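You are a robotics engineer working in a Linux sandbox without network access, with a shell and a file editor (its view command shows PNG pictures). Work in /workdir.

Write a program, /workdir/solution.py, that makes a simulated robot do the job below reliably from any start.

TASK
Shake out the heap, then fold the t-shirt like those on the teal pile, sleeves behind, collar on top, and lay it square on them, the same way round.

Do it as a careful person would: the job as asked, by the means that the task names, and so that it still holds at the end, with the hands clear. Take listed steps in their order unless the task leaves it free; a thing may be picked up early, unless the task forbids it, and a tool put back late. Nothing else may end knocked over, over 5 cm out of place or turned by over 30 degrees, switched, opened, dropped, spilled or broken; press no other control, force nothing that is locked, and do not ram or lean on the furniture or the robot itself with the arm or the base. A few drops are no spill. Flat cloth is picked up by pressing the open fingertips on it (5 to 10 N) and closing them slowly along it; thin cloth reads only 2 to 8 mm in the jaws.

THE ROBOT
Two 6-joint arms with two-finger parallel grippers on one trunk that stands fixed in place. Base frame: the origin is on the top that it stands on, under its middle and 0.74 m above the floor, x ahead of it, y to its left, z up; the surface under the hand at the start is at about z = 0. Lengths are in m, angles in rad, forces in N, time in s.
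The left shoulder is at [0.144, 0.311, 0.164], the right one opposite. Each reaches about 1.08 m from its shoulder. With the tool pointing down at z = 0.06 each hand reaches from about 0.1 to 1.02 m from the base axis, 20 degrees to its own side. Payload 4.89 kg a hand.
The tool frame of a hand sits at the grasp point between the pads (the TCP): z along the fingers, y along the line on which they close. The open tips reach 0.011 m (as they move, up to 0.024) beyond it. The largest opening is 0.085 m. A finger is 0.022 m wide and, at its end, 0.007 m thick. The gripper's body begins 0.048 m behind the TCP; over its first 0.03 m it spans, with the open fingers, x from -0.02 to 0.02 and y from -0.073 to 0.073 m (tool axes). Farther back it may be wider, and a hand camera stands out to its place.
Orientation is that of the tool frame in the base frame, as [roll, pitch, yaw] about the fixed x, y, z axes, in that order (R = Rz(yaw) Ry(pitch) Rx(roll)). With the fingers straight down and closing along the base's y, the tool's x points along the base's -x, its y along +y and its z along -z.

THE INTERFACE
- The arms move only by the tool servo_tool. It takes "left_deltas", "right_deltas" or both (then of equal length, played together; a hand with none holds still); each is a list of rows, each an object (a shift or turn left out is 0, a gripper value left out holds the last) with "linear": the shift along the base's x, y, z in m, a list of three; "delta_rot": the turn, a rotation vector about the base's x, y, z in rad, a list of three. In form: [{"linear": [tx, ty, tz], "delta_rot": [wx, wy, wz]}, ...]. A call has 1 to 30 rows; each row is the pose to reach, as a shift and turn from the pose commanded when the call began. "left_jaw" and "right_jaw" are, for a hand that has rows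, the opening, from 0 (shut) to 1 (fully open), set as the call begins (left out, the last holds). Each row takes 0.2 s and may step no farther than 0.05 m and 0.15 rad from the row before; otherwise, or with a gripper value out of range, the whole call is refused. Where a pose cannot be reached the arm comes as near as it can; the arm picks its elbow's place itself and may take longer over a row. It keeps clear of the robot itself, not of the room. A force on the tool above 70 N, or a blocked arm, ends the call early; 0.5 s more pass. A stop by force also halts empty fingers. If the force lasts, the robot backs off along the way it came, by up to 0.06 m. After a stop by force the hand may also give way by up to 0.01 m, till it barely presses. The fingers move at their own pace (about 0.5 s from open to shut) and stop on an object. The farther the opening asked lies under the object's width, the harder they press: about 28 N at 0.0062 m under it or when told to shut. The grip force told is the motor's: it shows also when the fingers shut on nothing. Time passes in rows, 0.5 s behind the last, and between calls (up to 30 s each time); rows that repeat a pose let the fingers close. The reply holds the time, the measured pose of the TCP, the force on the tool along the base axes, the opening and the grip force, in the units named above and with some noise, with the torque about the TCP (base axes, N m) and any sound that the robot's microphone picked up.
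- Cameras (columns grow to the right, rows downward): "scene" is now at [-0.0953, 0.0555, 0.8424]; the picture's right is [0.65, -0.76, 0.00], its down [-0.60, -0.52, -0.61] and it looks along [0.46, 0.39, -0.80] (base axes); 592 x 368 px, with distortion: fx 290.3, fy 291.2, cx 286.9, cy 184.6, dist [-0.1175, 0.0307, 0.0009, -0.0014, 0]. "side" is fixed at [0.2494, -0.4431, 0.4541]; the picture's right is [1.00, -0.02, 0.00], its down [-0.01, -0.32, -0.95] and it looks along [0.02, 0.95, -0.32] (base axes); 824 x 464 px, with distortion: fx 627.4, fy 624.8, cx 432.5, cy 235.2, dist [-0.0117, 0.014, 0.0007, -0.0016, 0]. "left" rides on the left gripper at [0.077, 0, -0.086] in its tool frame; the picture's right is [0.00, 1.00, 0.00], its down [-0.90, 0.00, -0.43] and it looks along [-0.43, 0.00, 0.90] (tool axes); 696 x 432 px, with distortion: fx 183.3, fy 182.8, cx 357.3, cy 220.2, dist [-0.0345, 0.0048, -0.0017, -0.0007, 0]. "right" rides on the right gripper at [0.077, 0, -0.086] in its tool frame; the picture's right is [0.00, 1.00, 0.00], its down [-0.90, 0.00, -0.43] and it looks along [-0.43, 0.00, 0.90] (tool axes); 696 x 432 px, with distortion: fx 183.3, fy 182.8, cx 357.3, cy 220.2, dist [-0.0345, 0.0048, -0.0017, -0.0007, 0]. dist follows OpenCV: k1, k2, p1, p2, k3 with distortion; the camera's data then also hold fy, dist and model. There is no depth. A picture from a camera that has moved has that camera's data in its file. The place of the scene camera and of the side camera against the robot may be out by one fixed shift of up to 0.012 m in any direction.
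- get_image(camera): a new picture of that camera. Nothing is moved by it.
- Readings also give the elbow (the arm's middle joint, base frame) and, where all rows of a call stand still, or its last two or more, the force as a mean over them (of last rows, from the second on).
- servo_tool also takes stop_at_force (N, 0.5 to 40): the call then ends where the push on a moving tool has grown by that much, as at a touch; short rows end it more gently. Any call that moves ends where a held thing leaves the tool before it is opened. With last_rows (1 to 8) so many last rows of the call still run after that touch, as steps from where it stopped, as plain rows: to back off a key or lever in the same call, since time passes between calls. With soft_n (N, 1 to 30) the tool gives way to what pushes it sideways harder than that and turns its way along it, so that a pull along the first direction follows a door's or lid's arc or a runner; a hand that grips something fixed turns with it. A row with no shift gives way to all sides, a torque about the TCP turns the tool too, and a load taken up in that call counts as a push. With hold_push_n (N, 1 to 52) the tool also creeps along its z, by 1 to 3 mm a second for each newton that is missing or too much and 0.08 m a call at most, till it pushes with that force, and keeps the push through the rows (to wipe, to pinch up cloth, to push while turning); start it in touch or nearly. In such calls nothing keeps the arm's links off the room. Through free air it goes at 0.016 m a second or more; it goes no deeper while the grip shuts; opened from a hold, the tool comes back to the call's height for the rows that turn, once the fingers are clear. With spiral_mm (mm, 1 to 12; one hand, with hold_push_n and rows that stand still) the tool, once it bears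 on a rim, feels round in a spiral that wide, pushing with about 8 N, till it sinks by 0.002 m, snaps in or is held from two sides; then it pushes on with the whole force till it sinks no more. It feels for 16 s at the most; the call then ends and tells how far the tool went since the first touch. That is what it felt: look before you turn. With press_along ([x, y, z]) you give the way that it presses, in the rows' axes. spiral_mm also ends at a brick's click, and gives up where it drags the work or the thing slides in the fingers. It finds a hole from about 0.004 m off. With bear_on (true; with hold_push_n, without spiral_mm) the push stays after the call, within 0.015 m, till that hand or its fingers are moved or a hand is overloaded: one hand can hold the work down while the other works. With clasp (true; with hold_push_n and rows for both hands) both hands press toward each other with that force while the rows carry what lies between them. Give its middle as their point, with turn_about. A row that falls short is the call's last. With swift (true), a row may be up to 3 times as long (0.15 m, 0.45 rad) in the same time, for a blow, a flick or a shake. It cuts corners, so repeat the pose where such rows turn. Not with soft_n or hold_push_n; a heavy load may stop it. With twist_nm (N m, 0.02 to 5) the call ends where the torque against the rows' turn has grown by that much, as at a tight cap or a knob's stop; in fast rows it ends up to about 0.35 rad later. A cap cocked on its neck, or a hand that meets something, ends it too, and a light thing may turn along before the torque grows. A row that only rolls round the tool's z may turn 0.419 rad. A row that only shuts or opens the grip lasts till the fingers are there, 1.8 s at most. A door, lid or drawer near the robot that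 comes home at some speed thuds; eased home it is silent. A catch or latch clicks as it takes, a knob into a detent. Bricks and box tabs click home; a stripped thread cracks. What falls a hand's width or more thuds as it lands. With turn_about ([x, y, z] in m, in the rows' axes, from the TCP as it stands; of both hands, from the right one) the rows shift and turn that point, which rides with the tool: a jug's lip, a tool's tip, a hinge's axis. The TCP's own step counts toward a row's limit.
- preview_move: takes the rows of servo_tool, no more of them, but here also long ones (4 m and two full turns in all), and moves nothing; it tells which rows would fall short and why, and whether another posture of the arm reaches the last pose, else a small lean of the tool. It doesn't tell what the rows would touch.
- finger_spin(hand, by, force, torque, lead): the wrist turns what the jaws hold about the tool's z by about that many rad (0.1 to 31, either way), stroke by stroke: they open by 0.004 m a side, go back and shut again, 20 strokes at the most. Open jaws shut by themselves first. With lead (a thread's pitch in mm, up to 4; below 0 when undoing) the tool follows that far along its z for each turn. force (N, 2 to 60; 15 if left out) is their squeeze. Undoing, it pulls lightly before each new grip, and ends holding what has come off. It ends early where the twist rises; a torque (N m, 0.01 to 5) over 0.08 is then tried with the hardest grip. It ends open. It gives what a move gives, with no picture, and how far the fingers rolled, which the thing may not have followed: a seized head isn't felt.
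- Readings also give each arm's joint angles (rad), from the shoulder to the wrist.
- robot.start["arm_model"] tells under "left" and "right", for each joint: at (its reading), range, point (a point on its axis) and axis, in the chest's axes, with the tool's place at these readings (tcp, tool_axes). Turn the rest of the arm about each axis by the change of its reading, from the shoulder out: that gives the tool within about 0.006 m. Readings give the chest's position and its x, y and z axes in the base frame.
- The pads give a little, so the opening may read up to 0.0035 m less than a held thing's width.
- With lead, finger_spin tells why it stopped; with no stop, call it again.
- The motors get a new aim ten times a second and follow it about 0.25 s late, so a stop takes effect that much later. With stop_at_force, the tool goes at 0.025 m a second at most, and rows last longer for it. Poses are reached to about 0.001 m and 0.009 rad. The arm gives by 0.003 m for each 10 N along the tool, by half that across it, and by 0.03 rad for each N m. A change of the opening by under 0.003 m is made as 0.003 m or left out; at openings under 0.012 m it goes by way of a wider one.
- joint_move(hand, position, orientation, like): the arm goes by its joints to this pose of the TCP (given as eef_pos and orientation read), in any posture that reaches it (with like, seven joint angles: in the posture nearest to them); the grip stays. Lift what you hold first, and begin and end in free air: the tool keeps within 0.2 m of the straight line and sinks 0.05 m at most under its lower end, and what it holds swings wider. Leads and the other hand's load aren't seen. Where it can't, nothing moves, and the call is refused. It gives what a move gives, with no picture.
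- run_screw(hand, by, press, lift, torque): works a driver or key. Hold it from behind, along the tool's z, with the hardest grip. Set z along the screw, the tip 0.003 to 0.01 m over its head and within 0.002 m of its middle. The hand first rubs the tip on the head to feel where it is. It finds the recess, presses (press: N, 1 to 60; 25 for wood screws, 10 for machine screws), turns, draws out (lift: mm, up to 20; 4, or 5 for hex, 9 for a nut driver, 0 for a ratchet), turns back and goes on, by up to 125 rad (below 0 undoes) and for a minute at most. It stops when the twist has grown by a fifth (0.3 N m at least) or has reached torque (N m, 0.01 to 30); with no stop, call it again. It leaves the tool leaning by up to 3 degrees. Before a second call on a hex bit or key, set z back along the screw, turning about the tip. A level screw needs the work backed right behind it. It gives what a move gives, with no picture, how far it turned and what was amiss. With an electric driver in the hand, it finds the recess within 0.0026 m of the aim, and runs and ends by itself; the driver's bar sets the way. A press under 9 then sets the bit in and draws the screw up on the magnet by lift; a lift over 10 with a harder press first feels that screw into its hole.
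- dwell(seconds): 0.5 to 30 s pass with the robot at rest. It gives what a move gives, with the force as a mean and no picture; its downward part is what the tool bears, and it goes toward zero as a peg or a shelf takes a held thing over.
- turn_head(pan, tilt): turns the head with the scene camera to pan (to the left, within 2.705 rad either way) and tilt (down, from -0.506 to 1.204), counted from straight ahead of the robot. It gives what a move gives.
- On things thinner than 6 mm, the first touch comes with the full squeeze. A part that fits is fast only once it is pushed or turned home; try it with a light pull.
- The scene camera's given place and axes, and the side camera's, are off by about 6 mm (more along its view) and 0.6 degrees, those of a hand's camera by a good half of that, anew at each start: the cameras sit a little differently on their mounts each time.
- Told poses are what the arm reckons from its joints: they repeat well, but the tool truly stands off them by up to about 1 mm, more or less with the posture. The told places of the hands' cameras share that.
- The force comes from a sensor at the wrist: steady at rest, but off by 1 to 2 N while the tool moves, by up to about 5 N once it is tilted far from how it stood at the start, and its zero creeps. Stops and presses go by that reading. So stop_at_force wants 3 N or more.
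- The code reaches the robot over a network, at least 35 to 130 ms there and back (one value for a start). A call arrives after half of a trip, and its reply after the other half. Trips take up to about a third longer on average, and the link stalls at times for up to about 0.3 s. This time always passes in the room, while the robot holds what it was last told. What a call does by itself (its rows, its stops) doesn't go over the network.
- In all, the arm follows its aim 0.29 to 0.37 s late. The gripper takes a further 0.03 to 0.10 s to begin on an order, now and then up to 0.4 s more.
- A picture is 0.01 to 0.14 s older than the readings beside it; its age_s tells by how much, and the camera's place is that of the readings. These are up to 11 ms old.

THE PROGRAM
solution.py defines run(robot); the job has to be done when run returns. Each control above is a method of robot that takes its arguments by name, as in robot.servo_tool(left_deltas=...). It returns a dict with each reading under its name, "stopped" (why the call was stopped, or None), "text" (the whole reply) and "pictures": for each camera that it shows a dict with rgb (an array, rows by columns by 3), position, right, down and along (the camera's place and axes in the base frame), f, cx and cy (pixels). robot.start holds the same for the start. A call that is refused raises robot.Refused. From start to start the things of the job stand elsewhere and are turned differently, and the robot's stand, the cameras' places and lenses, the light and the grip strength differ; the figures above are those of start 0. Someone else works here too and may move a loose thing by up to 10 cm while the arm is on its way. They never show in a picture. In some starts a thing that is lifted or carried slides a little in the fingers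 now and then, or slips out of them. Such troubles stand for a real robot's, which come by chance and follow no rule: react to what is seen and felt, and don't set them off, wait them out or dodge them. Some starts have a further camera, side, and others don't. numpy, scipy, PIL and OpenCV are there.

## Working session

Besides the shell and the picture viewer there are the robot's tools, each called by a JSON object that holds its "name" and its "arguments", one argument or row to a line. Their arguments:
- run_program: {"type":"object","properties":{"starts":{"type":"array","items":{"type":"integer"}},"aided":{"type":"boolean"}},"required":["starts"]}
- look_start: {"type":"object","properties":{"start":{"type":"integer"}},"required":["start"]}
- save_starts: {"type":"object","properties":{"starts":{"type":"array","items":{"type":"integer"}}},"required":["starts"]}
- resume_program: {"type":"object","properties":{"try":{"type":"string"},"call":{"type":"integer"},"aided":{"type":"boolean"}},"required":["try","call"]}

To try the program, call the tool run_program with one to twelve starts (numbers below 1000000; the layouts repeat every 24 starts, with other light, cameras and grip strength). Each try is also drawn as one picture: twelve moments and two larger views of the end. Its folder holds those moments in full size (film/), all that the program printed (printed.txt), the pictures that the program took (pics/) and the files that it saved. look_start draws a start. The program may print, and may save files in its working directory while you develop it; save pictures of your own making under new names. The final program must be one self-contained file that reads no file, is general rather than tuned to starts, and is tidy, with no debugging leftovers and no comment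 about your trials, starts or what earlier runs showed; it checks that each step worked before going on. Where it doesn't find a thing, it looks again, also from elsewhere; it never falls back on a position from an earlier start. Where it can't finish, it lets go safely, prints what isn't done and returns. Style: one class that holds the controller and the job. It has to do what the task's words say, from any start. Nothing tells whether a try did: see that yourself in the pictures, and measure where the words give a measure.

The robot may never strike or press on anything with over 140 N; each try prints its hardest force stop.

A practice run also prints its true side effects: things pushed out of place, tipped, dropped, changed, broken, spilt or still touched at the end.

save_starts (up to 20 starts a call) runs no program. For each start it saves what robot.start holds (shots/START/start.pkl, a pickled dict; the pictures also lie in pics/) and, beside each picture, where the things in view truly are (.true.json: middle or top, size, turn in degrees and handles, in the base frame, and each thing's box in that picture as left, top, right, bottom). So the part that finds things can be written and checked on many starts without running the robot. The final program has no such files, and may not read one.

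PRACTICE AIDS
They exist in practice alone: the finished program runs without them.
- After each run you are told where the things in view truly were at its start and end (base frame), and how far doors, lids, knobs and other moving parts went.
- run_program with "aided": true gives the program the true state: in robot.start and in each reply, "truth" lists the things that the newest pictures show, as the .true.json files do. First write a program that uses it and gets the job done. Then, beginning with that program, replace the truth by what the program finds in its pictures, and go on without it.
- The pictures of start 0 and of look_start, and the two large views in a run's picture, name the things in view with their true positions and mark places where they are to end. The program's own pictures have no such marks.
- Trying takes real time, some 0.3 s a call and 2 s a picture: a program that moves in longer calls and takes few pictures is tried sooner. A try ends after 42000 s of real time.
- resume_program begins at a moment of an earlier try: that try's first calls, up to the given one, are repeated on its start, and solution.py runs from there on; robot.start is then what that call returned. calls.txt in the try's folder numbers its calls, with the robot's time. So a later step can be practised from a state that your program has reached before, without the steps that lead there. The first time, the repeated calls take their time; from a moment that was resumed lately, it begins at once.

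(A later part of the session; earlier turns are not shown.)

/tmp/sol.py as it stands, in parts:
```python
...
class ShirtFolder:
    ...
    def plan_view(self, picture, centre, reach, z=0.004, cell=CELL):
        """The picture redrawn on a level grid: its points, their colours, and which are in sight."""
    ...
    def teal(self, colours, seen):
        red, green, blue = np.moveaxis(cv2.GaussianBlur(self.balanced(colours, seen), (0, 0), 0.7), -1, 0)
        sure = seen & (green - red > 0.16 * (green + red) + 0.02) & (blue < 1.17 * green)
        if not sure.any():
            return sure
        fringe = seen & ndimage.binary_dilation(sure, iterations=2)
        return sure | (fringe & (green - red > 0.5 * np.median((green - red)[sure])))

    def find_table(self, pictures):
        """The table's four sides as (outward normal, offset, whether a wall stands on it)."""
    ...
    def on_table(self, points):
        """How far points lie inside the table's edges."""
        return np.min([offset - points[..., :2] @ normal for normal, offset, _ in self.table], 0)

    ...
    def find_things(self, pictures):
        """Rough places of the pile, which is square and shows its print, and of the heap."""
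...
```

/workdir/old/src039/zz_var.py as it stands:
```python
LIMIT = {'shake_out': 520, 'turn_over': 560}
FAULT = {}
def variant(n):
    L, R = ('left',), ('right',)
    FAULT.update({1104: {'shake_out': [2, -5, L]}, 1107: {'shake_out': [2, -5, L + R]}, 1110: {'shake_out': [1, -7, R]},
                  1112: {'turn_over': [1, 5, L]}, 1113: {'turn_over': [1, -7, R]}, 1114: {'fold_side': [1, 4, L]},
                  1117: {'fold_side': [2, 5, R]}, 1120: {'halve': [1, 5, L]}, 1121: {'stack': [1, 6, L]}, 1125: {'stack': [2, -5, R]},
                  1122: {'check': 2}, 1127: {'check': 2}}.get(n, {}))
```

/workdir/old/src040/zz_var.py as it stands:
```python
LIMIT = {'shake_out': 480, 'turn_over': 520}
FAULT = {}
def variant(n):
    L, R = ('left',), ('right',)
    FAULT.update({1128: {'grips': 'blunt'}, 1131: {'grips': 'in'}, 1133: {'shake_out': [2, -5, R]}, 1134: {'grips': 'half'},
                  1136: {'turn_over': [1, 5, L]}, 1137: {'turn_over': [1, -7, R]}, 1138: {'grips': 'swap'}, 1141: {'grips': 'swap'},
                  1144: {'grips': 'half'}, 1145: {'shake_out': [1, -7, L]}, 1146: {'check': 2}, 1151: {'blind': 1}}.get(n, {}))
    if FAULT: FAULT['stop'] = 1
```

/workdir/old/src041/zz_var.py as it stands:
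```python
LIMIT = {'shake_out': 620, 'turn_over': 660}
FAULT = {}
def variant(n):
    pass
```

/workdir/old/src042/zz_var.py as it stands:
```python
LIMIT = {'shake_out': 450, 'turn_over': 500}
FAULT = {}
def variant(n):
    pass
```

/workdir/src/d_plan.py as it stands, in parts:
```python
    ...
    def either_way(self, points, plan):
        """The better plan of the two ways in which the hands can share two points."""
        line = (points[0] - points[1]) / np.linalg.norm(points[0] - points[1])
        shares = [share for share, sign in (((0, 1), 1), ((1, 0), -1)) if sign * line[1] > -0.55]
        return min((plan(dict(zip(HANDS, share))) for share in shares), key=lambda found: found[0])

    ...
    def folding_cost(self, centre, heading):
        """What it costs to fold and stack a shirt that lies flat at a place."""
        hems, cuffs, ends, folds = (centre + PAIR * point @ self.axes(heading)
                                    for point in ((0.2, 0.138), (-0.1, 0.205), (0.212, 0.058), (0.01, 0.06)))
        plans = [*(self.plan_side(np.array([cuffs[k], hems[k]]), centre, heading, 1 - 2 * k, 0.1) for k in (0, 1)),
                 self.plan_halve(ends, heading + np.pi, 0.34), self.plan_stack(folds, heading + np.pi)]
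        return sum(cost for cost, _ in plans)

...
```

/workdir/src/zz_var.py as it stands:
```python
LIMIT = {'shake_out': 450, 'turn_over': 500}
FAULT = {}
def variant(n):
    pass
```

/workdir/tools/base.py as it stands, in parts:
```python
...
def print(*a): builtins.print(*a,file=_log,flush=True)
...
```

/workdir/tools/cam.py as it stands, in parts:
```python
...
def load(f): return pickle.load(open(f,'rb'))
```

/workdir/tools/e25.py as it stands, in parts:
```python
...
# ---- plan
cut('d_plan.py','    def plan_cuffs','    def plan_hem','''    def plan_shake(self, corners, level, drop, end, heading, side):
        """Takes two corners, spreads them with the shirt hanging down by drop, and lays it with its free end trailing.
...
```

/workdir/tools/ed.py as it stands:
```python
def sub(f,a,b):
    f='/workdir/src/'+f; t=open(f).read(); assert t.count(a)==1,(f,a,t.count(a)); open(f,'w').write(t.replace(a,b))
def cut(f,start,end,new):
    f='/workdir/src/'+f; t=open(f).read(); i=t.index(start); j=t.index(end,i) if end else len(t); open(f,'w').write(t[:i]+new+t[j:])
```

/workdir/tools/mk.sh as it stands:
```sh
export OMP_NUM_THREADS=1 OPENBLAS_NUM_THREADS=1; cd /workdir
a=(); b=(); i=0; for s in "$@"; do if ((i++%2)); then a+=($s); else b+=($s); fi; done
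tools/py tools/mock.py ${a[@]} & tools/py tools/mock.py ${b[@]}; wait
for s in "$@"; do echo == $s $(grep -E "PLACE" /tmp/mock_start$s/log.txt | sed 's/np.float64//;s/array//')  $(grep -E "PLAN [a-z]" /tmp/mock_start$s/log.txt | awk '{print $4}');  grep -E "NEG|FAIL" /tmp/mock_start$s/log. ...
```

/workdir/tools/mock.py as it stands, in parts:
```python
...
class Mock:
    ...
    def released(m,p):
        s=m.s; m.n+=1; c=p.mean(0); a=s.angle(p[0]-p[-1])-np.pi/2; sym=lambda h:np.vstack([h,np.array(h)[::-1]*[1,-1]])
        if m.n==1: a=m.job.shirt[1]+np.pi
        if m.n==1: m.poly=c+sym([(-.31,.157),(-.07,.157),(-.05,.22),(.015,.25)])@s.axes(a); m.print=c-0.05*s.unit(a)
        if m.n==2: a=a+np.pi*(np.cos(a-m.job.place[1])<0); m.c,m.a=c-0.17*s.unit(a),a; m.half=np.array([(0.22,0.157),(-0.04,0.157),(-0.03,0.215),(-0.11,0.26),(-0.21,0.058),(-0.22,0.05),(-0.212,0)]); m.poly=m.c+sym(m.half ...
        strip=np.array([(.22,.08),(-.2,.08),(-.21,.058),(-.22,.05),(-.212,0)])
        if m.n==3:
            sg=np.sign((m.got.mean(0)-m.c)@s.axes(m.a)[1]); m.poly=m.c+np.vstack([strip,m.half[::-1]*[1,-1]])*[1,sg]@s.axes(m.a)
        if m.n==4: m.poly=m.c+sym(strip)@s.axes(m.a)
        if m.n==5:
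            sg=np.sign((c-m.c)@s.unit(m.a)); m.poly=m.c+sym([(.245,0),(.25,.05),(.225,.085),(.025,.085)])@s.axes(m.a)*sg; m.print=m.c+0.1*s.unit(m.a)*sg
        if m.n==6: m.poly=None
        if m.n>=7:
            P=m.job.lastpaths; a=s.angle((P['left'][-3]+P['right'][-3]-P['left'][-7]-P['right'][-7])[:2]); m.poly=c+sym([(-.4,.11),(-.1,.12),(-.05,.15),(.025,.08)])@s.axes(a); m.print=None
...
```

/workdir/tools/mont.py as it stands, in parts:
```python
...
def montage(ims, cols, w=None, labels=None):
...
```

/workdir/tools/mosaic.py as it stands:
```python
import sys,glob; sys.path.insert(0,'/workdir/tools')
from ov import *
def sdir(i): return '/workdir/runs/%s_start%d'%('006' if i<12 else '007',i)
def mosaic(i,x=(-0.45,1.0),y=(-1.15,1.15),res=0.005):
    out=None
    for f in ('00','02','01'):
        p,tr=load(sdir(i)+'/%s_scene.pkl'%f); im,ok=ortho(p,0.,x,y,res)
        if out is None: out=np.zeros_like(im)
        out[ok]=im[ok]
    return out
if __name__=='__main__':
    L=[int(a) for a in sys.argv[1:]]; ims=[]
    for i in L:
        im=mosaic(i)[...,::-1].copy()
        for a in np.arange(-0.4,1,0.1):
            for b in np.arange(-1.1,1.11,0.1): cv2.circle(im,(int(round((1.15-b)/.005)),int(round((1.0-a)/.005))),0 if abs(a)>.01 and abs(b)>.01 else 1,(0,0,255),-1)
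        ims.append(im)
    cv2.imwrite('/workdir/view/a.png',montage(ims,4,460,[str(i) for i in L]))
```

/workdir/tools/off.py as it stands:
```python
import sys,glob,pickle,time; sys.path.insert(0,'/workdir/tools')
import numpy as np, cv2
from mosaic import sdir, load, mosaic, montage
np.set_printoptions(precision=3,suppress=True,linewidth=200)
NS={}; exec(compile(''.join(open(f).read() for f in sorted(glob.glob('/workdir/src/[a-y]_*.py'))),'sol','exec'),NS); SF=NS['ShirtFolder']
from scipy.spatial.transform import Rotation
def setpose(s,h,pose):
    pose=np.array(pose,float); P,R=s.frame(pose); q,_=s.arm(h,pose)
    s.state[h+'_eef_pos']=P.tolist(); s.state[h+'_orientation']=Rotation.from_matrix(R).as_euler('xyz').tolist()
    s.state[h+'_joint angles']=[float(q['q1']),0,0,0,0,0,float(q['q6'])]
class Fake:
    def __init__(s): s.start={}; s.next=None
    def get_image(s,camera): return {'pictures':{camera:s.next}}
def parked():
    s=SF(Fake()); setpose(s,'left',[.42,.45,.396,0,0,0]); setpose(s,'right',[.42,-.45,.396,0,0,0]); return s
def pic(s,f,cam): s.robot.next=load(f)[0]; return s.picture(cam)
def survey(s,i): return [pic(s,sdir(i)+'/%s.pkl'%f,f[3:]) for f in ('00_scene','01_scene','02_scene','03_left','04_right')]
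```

```bash
cd /workdir && cat > tools/e1.py <<'E'
from ed import *
sub('d_plan.py','if sign * line[1] > -0.55]','if sign * line[1] > -0.82]')
E
tools/py tools/e1.py; sed -i 's/c-0.17\*s.unit(a)/c-0.16*s.unit(a)/' tools/mock.py; (bash tools/mk.sh 21 16 13 22 3 9 23 5 15 0 1 2 4 6 7 8 10 11 12 14 17 18 19 20 > /tmp/mk.txt 2>&1; grep -v "^NEG \(left\|right\) .* 0.03[0-9 ] " /tmp/mk.txt)
```

```text
Still running in the background as job /tmp/bash_jobs.1000/8bdb07f44f80 (pid 13888).
```

```bash
cat /tmp/bash_jobs.1000/8bdb07f44f80/stdout | cut -c1-200
```

```text
21 t 155.9 cpu 124 released 6 {('brush', 'work'): -0.021}
16 t 155.7 cpu 133 released 6 {('brush', 'work'): -0.022}
22 t 154.9 cpu 40 released 6 {('brush', 'work'): -0.019}
13 t 156.1 cpu 52 released 6 {('survey', 'free'): -0.024, ('brush', 'work'): -0.016}
3 t 156.3 cpu 40 released 6 {('brush', 'work'): -0.017}
9 t 163.9 cpu 173 released 6 {('spread_out', 'free'): -0.003, ('brush', 'work'): -0.02}
23 t 162.3 cpu 174 released 6 {('brush', 'work'): -0.019}
5 t 155.3 cpu 177 released 6 {('brush', 'work'): -0.016}
15 t 156.7 cpu 185 released 6 {('brush', 'work'): -0.016}
0 t 163.5 cpu 89 released 6 {('brush', 'work'): -0.021}
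2 t 154.5 cpu 43 released 6 {('brush', 'work'): -0.019}
1 t 160.3 cpu 96 released 6 {('brush', 'work'): -0.019}
6 t 160.5 cpu 104 released 6 {('brush', 'work'): -0.02}
4 t 154.1 cpu 91 released 6 {('brush', 'work'): -0.022}
7 t 164.3 cpu 95 released 6 {('brush', 'work'): -0.019}
8 t 155.9 cpu 103 released 6 {('brush', 'work'): -0.022}
10 t 154.5 cpu 50 released 6 {('brush', 'work'): -0.02}
11 t 156.9 cpu 47 released 6 {('brush', 'work'): -0.019}
12 t 155.5 cpu 47 released 6 {('brush', 'work'): -0.023}
14 t 161.1 cpu 93 released 6 {('fold_side', 'free'): -0.007, ('brush', 'work'): -0.022}
17 t 156.3 cpu 53 released 6 {('brush', 'work'): -0.019}
18 t 159.3 cpu 65 released 6 {('brush', 'work'): -0.022}
19 t 160.7 cpu 94 released 6 {('brush', 'work'): -0.022}
20 t 154.1 cpu 37 released 6 {('brush', 'work'): -0.02}
== 21 PLACE [ 0.32 -0.16] 2.75 cpu 108 1.7 2.0 1.5 0.3 4.4 3.8
== 16 PLACE [ 0.32 -0.16] 2.65 cpu 114 1.5 2.2 1.1 0.5 4.4 3.3
== 13 PLACE [ 0.33 -0.16] 2.62 cpu 37 1.6 2.0 1.1 0.3 3.3 3.2
== 22 PLACE [ 0.32 -0.14] 2.62 cpu 23 1.7 2.0 0.7 0.3 3.1 2.8
== 3 PLACE [ 0.32 -0.14] 2.75 cpu 25 0.8 1.7 1.2 0.3 3.3 2.9
== 9 PLACE [ 0.33 -0.22] -1.27 cpu 150 3.0 2.5 0.5 2.8 5.8 7.0
== 23 PLACE [ 0.36 -0.23] -1.26 cpu 155 2.0 1.7 0.4 2.1 5.6 5.0
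== 5 PLACE [ 0.53 -0.3 ] -1.88 cpu 157 0.7 1.5 2.2 1.3 5.7 2.9
== 15 PLACE [ 0.54 -0.26] -2.53 cpu 163 0.4 1.7 5.0 1.9 1.4 2.7
== 0 PLACE [0.36 0.02] -1.31 cpu 72 2.2 0.7 0.1 0.9 1.6 5.0
== 1 PLACE [0.34 0.08] -1.18 cpu 73 2.7 1.1 0.1 0.3 2.0 4.0
== 2 PLACE [0.4 0.02] -0.92 cpu 24 0.9 0.2 0.1 0.1 1.4 4.3
== 4 PLACE [ 0.4 -0.02] -1.18 cpu 73 3.5 0.5 0.1 0.1 1.4 7.3
== 6 PLACE [0.4 0.04] -1.31 cpu 77 2.3 1.3 1.8 0.1 1.6 5.4
== 7 PLACE [0.32 0.02] -1.57 cpu 71 3.2 1.0 3.1 0.3 2.4 4.9
== 8 PLACE [0.36 0.08] -1.31 cpu 77 3.2 1.5 0.2 0.0 2.9 4.1
== 10 PLACE [0.4 0.06] -1.05 cpu 30 1.5 0.4 0.1 0.2 1.4 3.9
== 11 PLACE [0.38 0.1 ] -1.05 cpu 27 1.9 0.7 0.1 0.3 1.7 3.5
== 12 PLACE [0.4 0.1] 1.05 cpu 30 0.4 0.2 0.3 0.1 1.4 4.0
== 14 PLACE [0.38 0.02] -1.57 cpu 76 2.2 0.9 15.1 0.1 2.0 4.6
== 17 PLACE [0.4 0. ] -1.05 cpu 34 1.0 0.3 0.1 0.1 1.4 4.6
== 18 PLACE [0.36 0.02] -1.31 cpu 49 2.0 0.7 0.1 0.7 1.6 3.9
== 19 PLACE [0.36 0.02] -1.57 cpu 76 2.4 1.0 2.3 0.1 2.1 4.8
== 20 PLACE [0.4 0.04] -1.18 cpu 19 2.1 0.5 0.1 0.3 1.4 2.8
```

```bash
cd /workdir && grep NEG /tmp/mock_start13/log.txt | cut -c1-300; cat > tools/e1.py <<'E'
from ed import *
sub('d_plan.py','(-0.1, 0.205), (0.212','(-0.105, 0.245), (0.212')
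E
tools/py tools/e1.py;  (bash tools/mk.sh 21 16 13 22 3 9 23 5 15 0 1 2 4 6 7 8 10 11 12 14 17 18 19 20 > /tmp/mk.txt 2>&1; grep -v "^NEG \(left\|right\) .* 0.03[0-9 ] " /tmp/mk.txt)
```

```text
NEG right [-0.024  0.007  0.039  0.072  0.107  0.13 ] [ 0.325 -0.377  0.424 -0.    -0.002  0.001]
NEG right [ 0.07   0.066  0.062  0.044  0.024  0.004 -0.016] [ 0.48   0.175  0.031 -0.058  0.     0.   ]
Still running in the background as job /tmp/bash_jobs.1000/eab7825d1b72 (pid 14349).
```

```bash
sleep 60; cat /tmp/bash_jobs.1000/eab7825d1b72/stdout | cut -c1-200
```

```text
NEG right [-0.024  0.007  0.039  0.072  0.107  0.13 ] [ 0.325 -0.377  0.424 -0.    -0.002  0.001]
NEG right [ 0.07   0.066  0.062  0.044  0.024  0.004 -0.016] [ 0.48   0.175  0.031 -0.058  0.     0.   ]
21 t 155.7 cpu 163 released 6 {('brush', 'work'): -0.021}
16 t 156.1 cpu 166 released 6 {('brush', 'work'): -0.022}
22 t 157.7 cpu 88 released 6 {('fold_side', 'free'): -0.002, ('brush', 'work'): -0.019}
13 t 156.1 cpu 117 released 6 {('survey', 'free'): -0.024, ('brush', 'work'): -0.016}
3 t 157.1 cpu 107 released 6 {('brush', 'work'): -0.017}
9 t 163.9 cpu 191 released 6 {('spread_out', 'free'): -0.003, ('brush', 'work'): -0.02}
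23 t 162.3 cpu 179 released 6 {('brush', 'work'): -0.019}
5 t 156.1 cpu 174 released 6 {('brush', 'work'): -0.016}
0 t 164.9 cpu 99 released 6 {('brush', 'work'): -0.021}
15 t 150.5 cpu 173 released 6 {('brush', 'work'): -0.016}
2 t 154.1 cpu 80 released 6 {('brush', 'work'): -0.019}
1 t 160.1 cpu 98 released 6 {('brush', 'work'): -0.019}
6 t 160.5 cpu 106 released 6 {('brush', 'work'): -0.02}
4 t 154.1 cpu 94 released 6 {('brush', 'work'): -0.022}
8 t 155.9 cpu 101 released 6 {('brush', 'work'): -0.022}
7 t 157.5 cpu 110 released 6 {('brush', 'work'): -0.019}
11 t 156.9 cpu 45 released 6 {('brush', 'work'): -0.019}
10 t 154.5 cpu 43 released 6 {('brush', 'work'): -0.02}
12 t 155.5 cpu 39 released 6 {('brush', 'work'): -0.023}
14 t 162.1 cpu 82 released 6 {('brush', 'work'): -0.022}
17 t 157.1 cpu 43 released 6 {('brush', 'work'): -0.019}
18 t 159.3 cpu 80 released 6 {('brush', 'work'): -0.022}
20 t 154.1 cpu 31 released 6 {('brush', 'work'): -0.02}
19 t 156.7 cpu 82 released 6 {('brush', 'work'): -0.022}
== 21 PLACE [ 0.33 -0.17] 2.75 cpu 146 1.7 2.1 1.9 0.3 4.4 3.8
== 16 PLACE [ 0.31 -0.16] 2.62 cpu 147 1.5 2.2 1.2 0.5 4.1 3.4
== 13 PLACE [ 0.33 -0.16] 2.62 cpu 102 1.6 2.0 1.1 0.3 3.3 3.2
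== 22 PLACE [ 0.34 -0.14] 2.62 cpu 70 1.7 1.9 0.9 0.4 3.1 2.6
== 3 PLACE [ 0.34 -0.16] 2.66 cpu 92 0.8 1.9 1.2 0.2 3.5 3.0
== 9 PLACE [ 0.33 -0.22] -1.27 cpu 166 3.0 2.5 0.5 2.8 5.8 7.0
== 23 PLACE [ 0.36 -0.23] -1.26 cpu 159 2.0 1.7 0.4 2.1 5.6 5.0
== 5 PLACE [ 0.53 -0.32] -1.83 cpu 154 0.7 1.6 2.2 0.7 6.0 3.6
== 15 PLACE [ 0.52 -0.28] -1.66 cpu 151 0.5 1.0 1.1 0.2 5.6 3.3
== 0 PLACE [0.34 0.06] -1.44 cpu 80 2.2 1.0 0.2 0.1 2.4 5.1
== 1 PLACE [0.36 0.02] -1.31 cpu 78 2.7 0.7 0.1 0.7 1.6 4.0
== 2 PLACE [0.42 0.04] -1.18 cpu 63 0.9 0.5 0.1 0.1 1.4 4.4
== 4 PLACE [ 0.4 -0.02] -1.18 cpu 76 3.5 0.5 0.1 0.1 1.4 7.3
== 6 PLACE [0.4 0.04] -1.31 cpu 79 2.3 1.3 1.8 0.1 1.6 5.4
== 7 PLACE [0.32 0.06] -1.26 cpu 88 2.5 1.7 0.4 0.4 2.7 4.8
== 8 PLACE [0.36 0.08] -1.31 cpu 76 3.2 1.5 0.2 0.0 2.9 4.1
== 10 PLACE [0.4 0.06] -1.05 cpu 26 1.5 0.4 0.1 0.2 1.4 3.9
== 11 PLACE [0.38 0.1 ] -1.05 cpu 25 1.9 0.7 0.1 0.3 1.7 3.5
== 12 PLACE [0.4 0.1] 1.05 cpu 25 0.4 0.2 0.3 0.1 1.4 4.0
== 14 PLACE [0.36 0.08] -1.31 cpu 66 2.8 1.2 0.2 0.0 2.9 4.5
== 17 PLACE [0.38 0.02] -1.05 cpu 29 1.4 0.3 0.1 0.5 1.4 4.6
== 18 PLACE [0.34 0.08] -1.18 cpu 66 2.0 1.1 0.1 0.3 2.2 4.0
== 19 PLACE [0.36 0.02] -1.44 cpu 67 2.4 0.9 1.1 0.1 1.8 4.7
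== 20 PLACE [0.4 0.04] -1.18 cpu 16 2.1 0.5 0.1 0.3 1.4 2.8
```

```bash
cd /workdir && printf "LIMIT = {'shake_out': 800, 'turn_over': 900}\nFAULT = {}\ndef variant(n):\n    pass\n" > src/zz_var.py && cat src/*.py > solution.py && cp -r src old/src043 && python3 -c "import ast;ast.parse(open('solution.py').read())" && df -h /workdir | tail -1
```

```text
/dev/vda        252G   11G   71G  13% /
```

{"name": "run_program", "arguments": {
  "starts": [1191,1181,1197,1192,1199,1185,1179,1189,1190,1183,1195,1182]
}}

```text
start 1191: the program ran to its end; ended at 275 s after 140 calls; force stops 0; side effects: none; picture: runs/043_start1191/film.png
truly, at the start (base frame, m): snowflake t-shirt middle [0.516, -0.359, 0.032], its own corners (two of the hem, then the upper outer ends) [[0.583, -0.317, 0.002], [0.524, -0.359, 0.001], [0.425, -0.298, 0.001], [0.602, -0.399, 0.001]], the middle of its top edge [0.432, -0.381, 0.005], 21% lying open; folded teal t-shirt middle [0.278, 0.037, 0.031], turned 158.0 degrees; folded teal t-shirt middle [0.276, 0.031, 0.01], turned 157.0 degrees
truly, at the end (base frame, m): snowflake t-shirt middle [0.279, 0.046, 0.056], its own corners (two of the hem, then the upper outer ends) [[0.266, -0.052, 0.043], [0.223, -0.002, 0.043], [0.289, 0.009, 0.053], [0.235, 0.015, 0.062]], the middle of its top edge [0.233, -0.071, 0.041], 28% lying open; folded teal t-shirt middle [0.278, 0.037, 0.031], turned 158.0 degrees; folded teal t-shirt middle [0.276, 0.031, 0.01], turned 157.0 degrees

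start 1181: the program ran to its end; ended at 23 s after 22 calls; force stops 0; side effects: none; picture: runs/043_start1181/film.png
truly, at the start (base frame, m): snowflake t-shirt middle [0.477, -0.385, 0.032], its own corners (two of the hem, then the upper outer ends) [[0.529, -0.324, 0.002], [0.484, -0.382, 0.001], [0.372, -0.351, 0.001], [0.571, -0.399, 0.001]], the middle of its top edge [0.402, -0.429, 0.005], 21% lying open; folded teal t-shirt middle [0.327, 0.027, 0.031], turned 124.0 degrees; folded teal t-shirt middle [0.319, 0.026, 0.01], turned 123.0 degrees
truly, at the end (base frame, m): snowflake t-shirt middle [0.477, -0.385, 0.032], its own corners (two of the hem, then the upper outer ends) [[0.529, -0.324, 0.002], [0.484, -0.382, 0.001], [0.372, -0.351, 0.001], [0.571, -0.399, 0.001]], the middle of its top edge [0.402, -0.429, 0.005], 21% lying open
The shirt is not neatly folded on the pile: the heap and the pile were not both found

start 1197: the program ran to its end; ended at 248 s after 133 calls; force stops 0; side effects: none; picture: runs/043_start1197/film.png
truly, at the start (base frame, m): snowflake t-shirt middle [0.163, -0.175, 0.032], its own corners (two of the hem, then the upper outer ends) [[0.239, -0.198, 0.001], [0.168, -0.18, 0.001], [0.152, -0.065, 0.001], [0.187, -0.266, 0.001]], the middle of its top edge [0.092, -0.124, 0.005], 21% lying open; folded teal t-shirt middle [0.353, 0.182, 0.031], turned 84.0 degrees; folded teal t-shirt middle [0.346, 0.186, 0.01], turned 83.0 degrees
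truly, at the end (base frame, m): snowflake t-shirt middle [0.373, 0.179, 0.057], its own corners (two of the hem, then the upper outer ends) [[0.289, 0.163, 0.047], [0.277, 0.221, 0.049], [0.328, 0.172, 0.056], [0.344, 0.211, 0.059]], the middle of its top edge [0.26, 0.183, 0.043], 26% lying open; folded teal t-shirt middle [0.353, 0.182, 0.031], turned 84.0 degrees; folded teal t-shirt middle [0.346, 0.186, 0.01], turned 83.0 degrees

start 1192: the program ran to its end; ended at 255 s after 140 calls; force stops 0; side effects: none; picture: runs/043_start1192/film.png
truly, at the start (base frame, m): snowflake t-shirt middle [0.252, -0.312, 0.032], its own corners (two of the hem, then the upper outer ends) [[0.328, -0.289, 0.001], [0.26, -0.314, 0.001], [0.181, -0.228, 0.001], [0.324, -0.373, 0.001]], the middle of its top edge [0.165, -0.309, 0.005], 20% lying open; folded teal t-shirt middle [0.377, 0.182, 0.031], turned 75.0 degrees; folded teal t-shirt middle [0.371, 0.185, 0.01], turned 74.0 degrees
truly, at the end (base frame, m): snowflake t-shirt middle [0.389, 0.184, 0.055], its own corners (two of the hem, then the upper outer ends) [[0.304, 0.17, 0.045], [0.325, 0.257, 0.047], [0.358, 0.179, 0.047], [0.389, 0.212, 0.066]], the middle of its top edge [0.269, 0.202, 0.043], 28% lying open; folded teal t-shirt middle [0.377, 0.182, 0.031], turned 75.0 degrees; folded teal t-shirt middle [0.371, 0.185, 0.01], turned 74.0 degrees

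start 1199: the program ran to its end; ended at 259 s after 136 calls; force stops 0; side effects: none; picture: runs/043_start1199/film.png
truly, at the start (base frame, m): snowflake t-shirt middle [0.26, -0.327, 0.032], its own corners (two of the hem, then the upper outer ends) [[0.337, -0.347, 0.001], [0.266, -0.332, 0.001], [0.243, -0.218, 0.001], [0.29, -0.417, 0.001]], the middle of its top edge [0.187, -0.28, 0.005], 21% lying open; folded teal t-shirt middle [0.354, 0.112, 0.031], turned 102.0 degrees; folded teal t-shirt middle [0.346, 0.103, 0.01], turned 101.0 degrees
truly, at the end (base frame, m): snowflake t-shirt middle [0.362, 0.116, 0.057], its own corners (two of the hem, then the upper outer ends) [[0.29, 0.076, 0.043], [0.28, 0.174, 0.047], [0.305, 0.12, 0.057], [0.334, 0.126, 0.063]], the middle of its top edge [0.244, 0.092, 0.043], 27% lying open; folded teal t-shirt middle [0.354, 0.112, 0.031], turned 102.0 degrees; folded teal t-shirt middle [0.346, 0.103, 0.01], turned 101.0 degrees

start 1185: the program ran to its end; ended at 265 s after 144 calls; force stops 0; side effects: none; picture: runs/043_start1185/film.png
truly, at the start (base frame, m): snowflake t-shirt middle [0.182, -0.235, 0.031], its own corners (two of the hem, then the upper outer ends) [[0.261, -0.229, 0.001], [0.189, -0.238, 0.001], [0.132, -0.136, 0.001], [0.238, -0.311, 0.001]], the middle of its top edge [0.098, -0.212, 0.005], 20% lying open; folded teal t-shirt middle [0.38, 0.118, 0.031], turned 91.0 degrees; folded teal t-shirt middle [0.372, 0.116, 0.01], turned 90.0 degrees
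truly, at the end (base frame, m): snowflake t-shirt middle [0.389, 0.119, 0.054], its own corners (two of the hem, then the upper outer ends) [[0.29, 0.082, 0.048], [0.32, 0.187, 0.052], [0.374, 0.099, 0.061], [0.344, 0.15, 0.054]], the middle of its top edge [0.272, 0.102, 0.043], 28% lying open; folded teal t-shirt middle [0.38, 0.118, 0.031], turned 91.0 degrees; folded teal t-shirt middle [0.372, 0.116, 0.01], turned 90.0 degrees

start 1179: the program ran to its end; ended at 248 s after 131 calls; force stops 0; side effects: none; picture: runs/043_start1179/film.png
truly, at the start (base frame, m): snowflake t-shirt middle [0.278, -0.302, 0.032], its own corners (two of the hem, then the upper outer ends) [[0.353, -0.33, 0.001], [0.283, -0.308, 0.001], [0.273, -0.192, 0.001], [0.297, -0.395, 0.001]], the middle of its top edge [0.211, -0.247, 0.005], 20% lying open; folded teal t-shirt middle [0.386, 0.198, 0.031], turned 81.0 degrees; folded teal t-shirt middle [0.379, 0.205, 0.01], turned 80.0 degrees
truly, at the end (base frame, m): snowflake t-shirt middle [0.4, 0.199, 0.056], its own corners (two of the hem, then the upper outer ends) [[0.322, 0.167, 0.043], [0.31, 0.251, 0.048], [0.344, 0.201, 0.049], [0.374, 0.246, 0.062]], the middle of its top edge [0.279, 0.211, 0.043], 28% lying open; folded teal t-shirt middle [0.386, 0.198, 0.031], turned 81.0 degrees; folded teal t-shirt middle [0.379, 0.205, 0.01], turned 80.0 degrees

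start 1189: the program ran to its end; ended at 246 s after 131 calls; force stops 0; side effects: none; picture: runs/043_start1189/film.png
truly, at the start (base frame, m): snowflake t-shirt middle [0.231, -0.241, 0.032], its own corners (two of the hem, then the upper outer ends) [[0.305, -0.271, 0.001], [0.236, -0.247, 0.001], [0.228, -0.131, 0.001], [0.249, -0.334, 0.001]], the middle of its top edge [0.165, -0.185, 0.005], 21% lying open; folded teal t-shirt middle [0.416, 0.19, 0.031], turned 87.0 degrees; folded teal t-shirt middle [0.408, 0.192, 0.01], turned 85.0 degrees
truly, at the end (base frame, m): snowflake t-shirt middle [0.427, 0.189, 0.057], its own corners (two of the hem, then the upper outer ends) [[0.351, 0.161, 0.053], [0.34, 0.237, 0.045], [0.385, 0.184, 0.053], [0.418, 0.214, 0.058]], the middle of its top edge [0.309, 0.194, 0.043], 27% lying open; folded teal t-shirt middle [0.416, 0.19, 0.031], turned 87.0 degrees; folded teal t-shirt middle [0.408, 0.192, 0.01], turned 85.0 degrees

start 1190: the program ran to its end; ended at 261 s after 134 calls; force stops 0; side effects: none; picture: runs/043_start1190/film.png
truly, at the start (base frame, m): snowflake t-shirt middle [0.285, 0.287, 0.032], its own corners (two of the hem, then the upper outer ends) [[0.206, 0.28, 0.001], [0.278, 0.291, 0.001], [0.337, 0.191, 0.001], [0.227, 0.362, 0.001]], the middle of its top edge [0.369, 0.267, 0.005], 20% lying open; mailer leaflet middle [0.569, 0.83, 0.113], turned -90.0 degrees
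truly, at the end (base frame, m): snowflake t-shirt middle [0.015, -0.196, 0.056], its own corners (two of the hem, then the upper outer ends) [[0.093, -0.154, 0.043], [0.086, -0.249, 0.045], [0.037, -0.214, 0.056], [0.052, -0.23, 0.071]], the middle of its top edge [0.143, -0.2, 0.043], 29% lying open; folded teal t-shirt middle [0.031, -0.196, 0.031], turned -96.0 degrees; folded teal t-shirt middle [0.038, -0.2, 0.01], turned -97.0 degrees

start 1183: the program ran to its end; ended at 252 s after 131 calls; force stops 0; side effects: none; picture: runs/043_start1183/film.png
truly, at the start (base frame, m): snowflake t-shirt middle [0.233, 0.229, 0.032], its own corners (two of the hem, then the upper outer ends) [[0.155, 0.245, 0.001], [0.228, 0.234, 0.001], [0.256, 0.121, 0.001], [0.199, 0.318, 0.001]], the middle of its top edge [0.309, 0.186, 0.005], 21% lying open; mailer leaflet middle [0.519, 0.88, 0.113], turned -90.0 degrees
truly, at the end (base frame, m): snowflake t-shirt middle [-0.015, -0.196, 0.056], its own corners (two of the hem, then the upper outer ends) [[0.063, -0.144, 0.052], [0.075, -0.214, 0.043], [0.004, -0.15, 0.065], [0.033, -0.228, 0.066]], the middle of its top edge [0.093, -0.16, 0.043], 26% lying open; folded teal t-shirt middle [-0.006, -0.198, 0.031], turned -77.0 degrees; folded teal t-shirt middle [0.002, -0.189, 0.01], turned -78.0 degrees

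start 1195: the program ran to its end; ended at 299 s after 158 calls; force stops 0; side effects: none; picture: runs/043_start1195/film.png
truly, at the start (base frame, m): snowflake t-shirt middle [0.285, 0.266, 0.032], its own corners (two of the hem, then the upper outer ends) [[0.205, 0.267, 0.001], [0.278, 0.27, 0.001], [0.327, 0.164, 0.001], [0.235, 0.347, 0.001]], the middle of its top edge [0.367, 0.237, 0.005], 21% lying open; mailer leaflet middle [0.569, 0.83, 0.113], turned -90.0 degrees
truly, at the end (base frame, m): snowflake t-shirt middle [-0.004, -0.193, 0.055], its own corners (two of the hem, then the upper outer ends) [[0.079, -0.172, 0.045], [0.082, -0.25, 0.045], [0.041, -0.177, 0.051], [0.008, -0.227, 0.062]], the middle of its top edge [0.115, -0.19, 0.043], 27% lying open; folded teal t-shirt middle [0.015, -0.191, 0.031], turned -92.0 degrees; folded teal t-shirt middle [0.022, -0.192, 0.01], turned -94.0 degrees

start 1182: the program ran to its end; ended at 255 s after 135 calls; force stops 0; side effects: none; picture: runs/043_start1182/film.png
truly, at the start (base frame, m): snowflake t-shirt middle [0.256, 0.256, 0.032], its own corners (two of the hem, then the upper outer ends) [[0.184, 0.222, 0.001], [0.249, 0.256, 0.001], [0.339, 0.182, 0.001], [0.177, 0.307, 0.001]], the middle of its top edge [0.343, 0.266, 0.005], 20% lying open; mailer leaflet middle [0.569, 0.83, 0.113], turned -90.0 degrees
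truly, at the end (base frame, m): snowflake t-shirt middle [0.051, -0.209, 0.058], its own corners (two of the hem, then the upper outer ends) [[0.136, -0.197, 0.051], [0.147, -0.261, 0.058], [0.098, -0.182, 0.064], [0.07, -0.242, 0.057]], the middle of its top edge [0.163, -0.202, 0.043], 25% lying open; folded teal t-shirt middle [0.064, -0.206, 0.031], turned -90.0 degrees; folded teal t-shirt middle [0.071, -0.206, 0.01], turned -92.0 degrees
```

```bash
cd /workdir && ls runs/043_start1181 && grep -v "^    " runs/043_start1181/log.txt | cut -c1-200; cat > tools/sv.py <<'E'
from off import *
d=sys.argv[1]; fs=sorted(glob.glob(d+'/0[0-4]_*.pkl')); P=[load(f)[0] for f in fs]; s=parked()
s.table=s.find_table(P[:3]); print(s.table); print(s.find_things(P))
ims=[]
for p in P:
    ims.append(cv2.resize(p['rgb'][...,::-1],(592,368)))
for p in P:
    g,c,seen=s.plan_view(p,(0.3,0),1.1,0.03,0.005); t=s.teal(c,seen); im=c[...,::-1].copy(); im[~seen]*=0.4; im[t]=(0,0,255); im[abs(s.on_table(g))<0.004]=(0,255,255); ims.append(cv2.copyMakeBorder(cv2.resize(im[::-1,::-1].astype('u1'),(368,368)),0,0,0,224,0))
cv2.imwrite('/workdir/view/a.png',montage(ims,3,592,['']*len(ims)))
E
tools/py tools/sv.py runs/043_start1181
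```

```text
00_survey_scene.pkl
01_survey_scene.pkl
02_survey_scene.pkl
03_survey_look.pkl
04_survey_look.pkl
05_survey_scene.pkl
06_survey_scene.pkl
07_survey_scene.pkl
08_survey_look.pkl
09_survey_look.pkl
calls.txt
film
film.png
log.txt
pics
printed.txt
solution.py
state_000.st
state_008.st
state_011.st
state_020.st
STEP survey 0.0 ()
FAIL survey 8.7 the heap and the pile were not both found
STEP let_go 8.7 ()
DONE let_go 11.9 
STEP survey 11.9 ()
FAIL survey 20.4 the heap and the pile were not both found
STEP let_go 20.4 ()
DONE let_go 23.2 
[(array([0.704, 0.71 ]), np.float64(0.44), False), (array([-0.71 ,  0.704]), np.float64(0.6100000000000001), True), (array([-0.704, -0.71 ]), np.float64(0.38), True), (array([ 0.71 , -0.704]), np.float64(0.14), True)]
[array([0.275, 0.08 ])]
```

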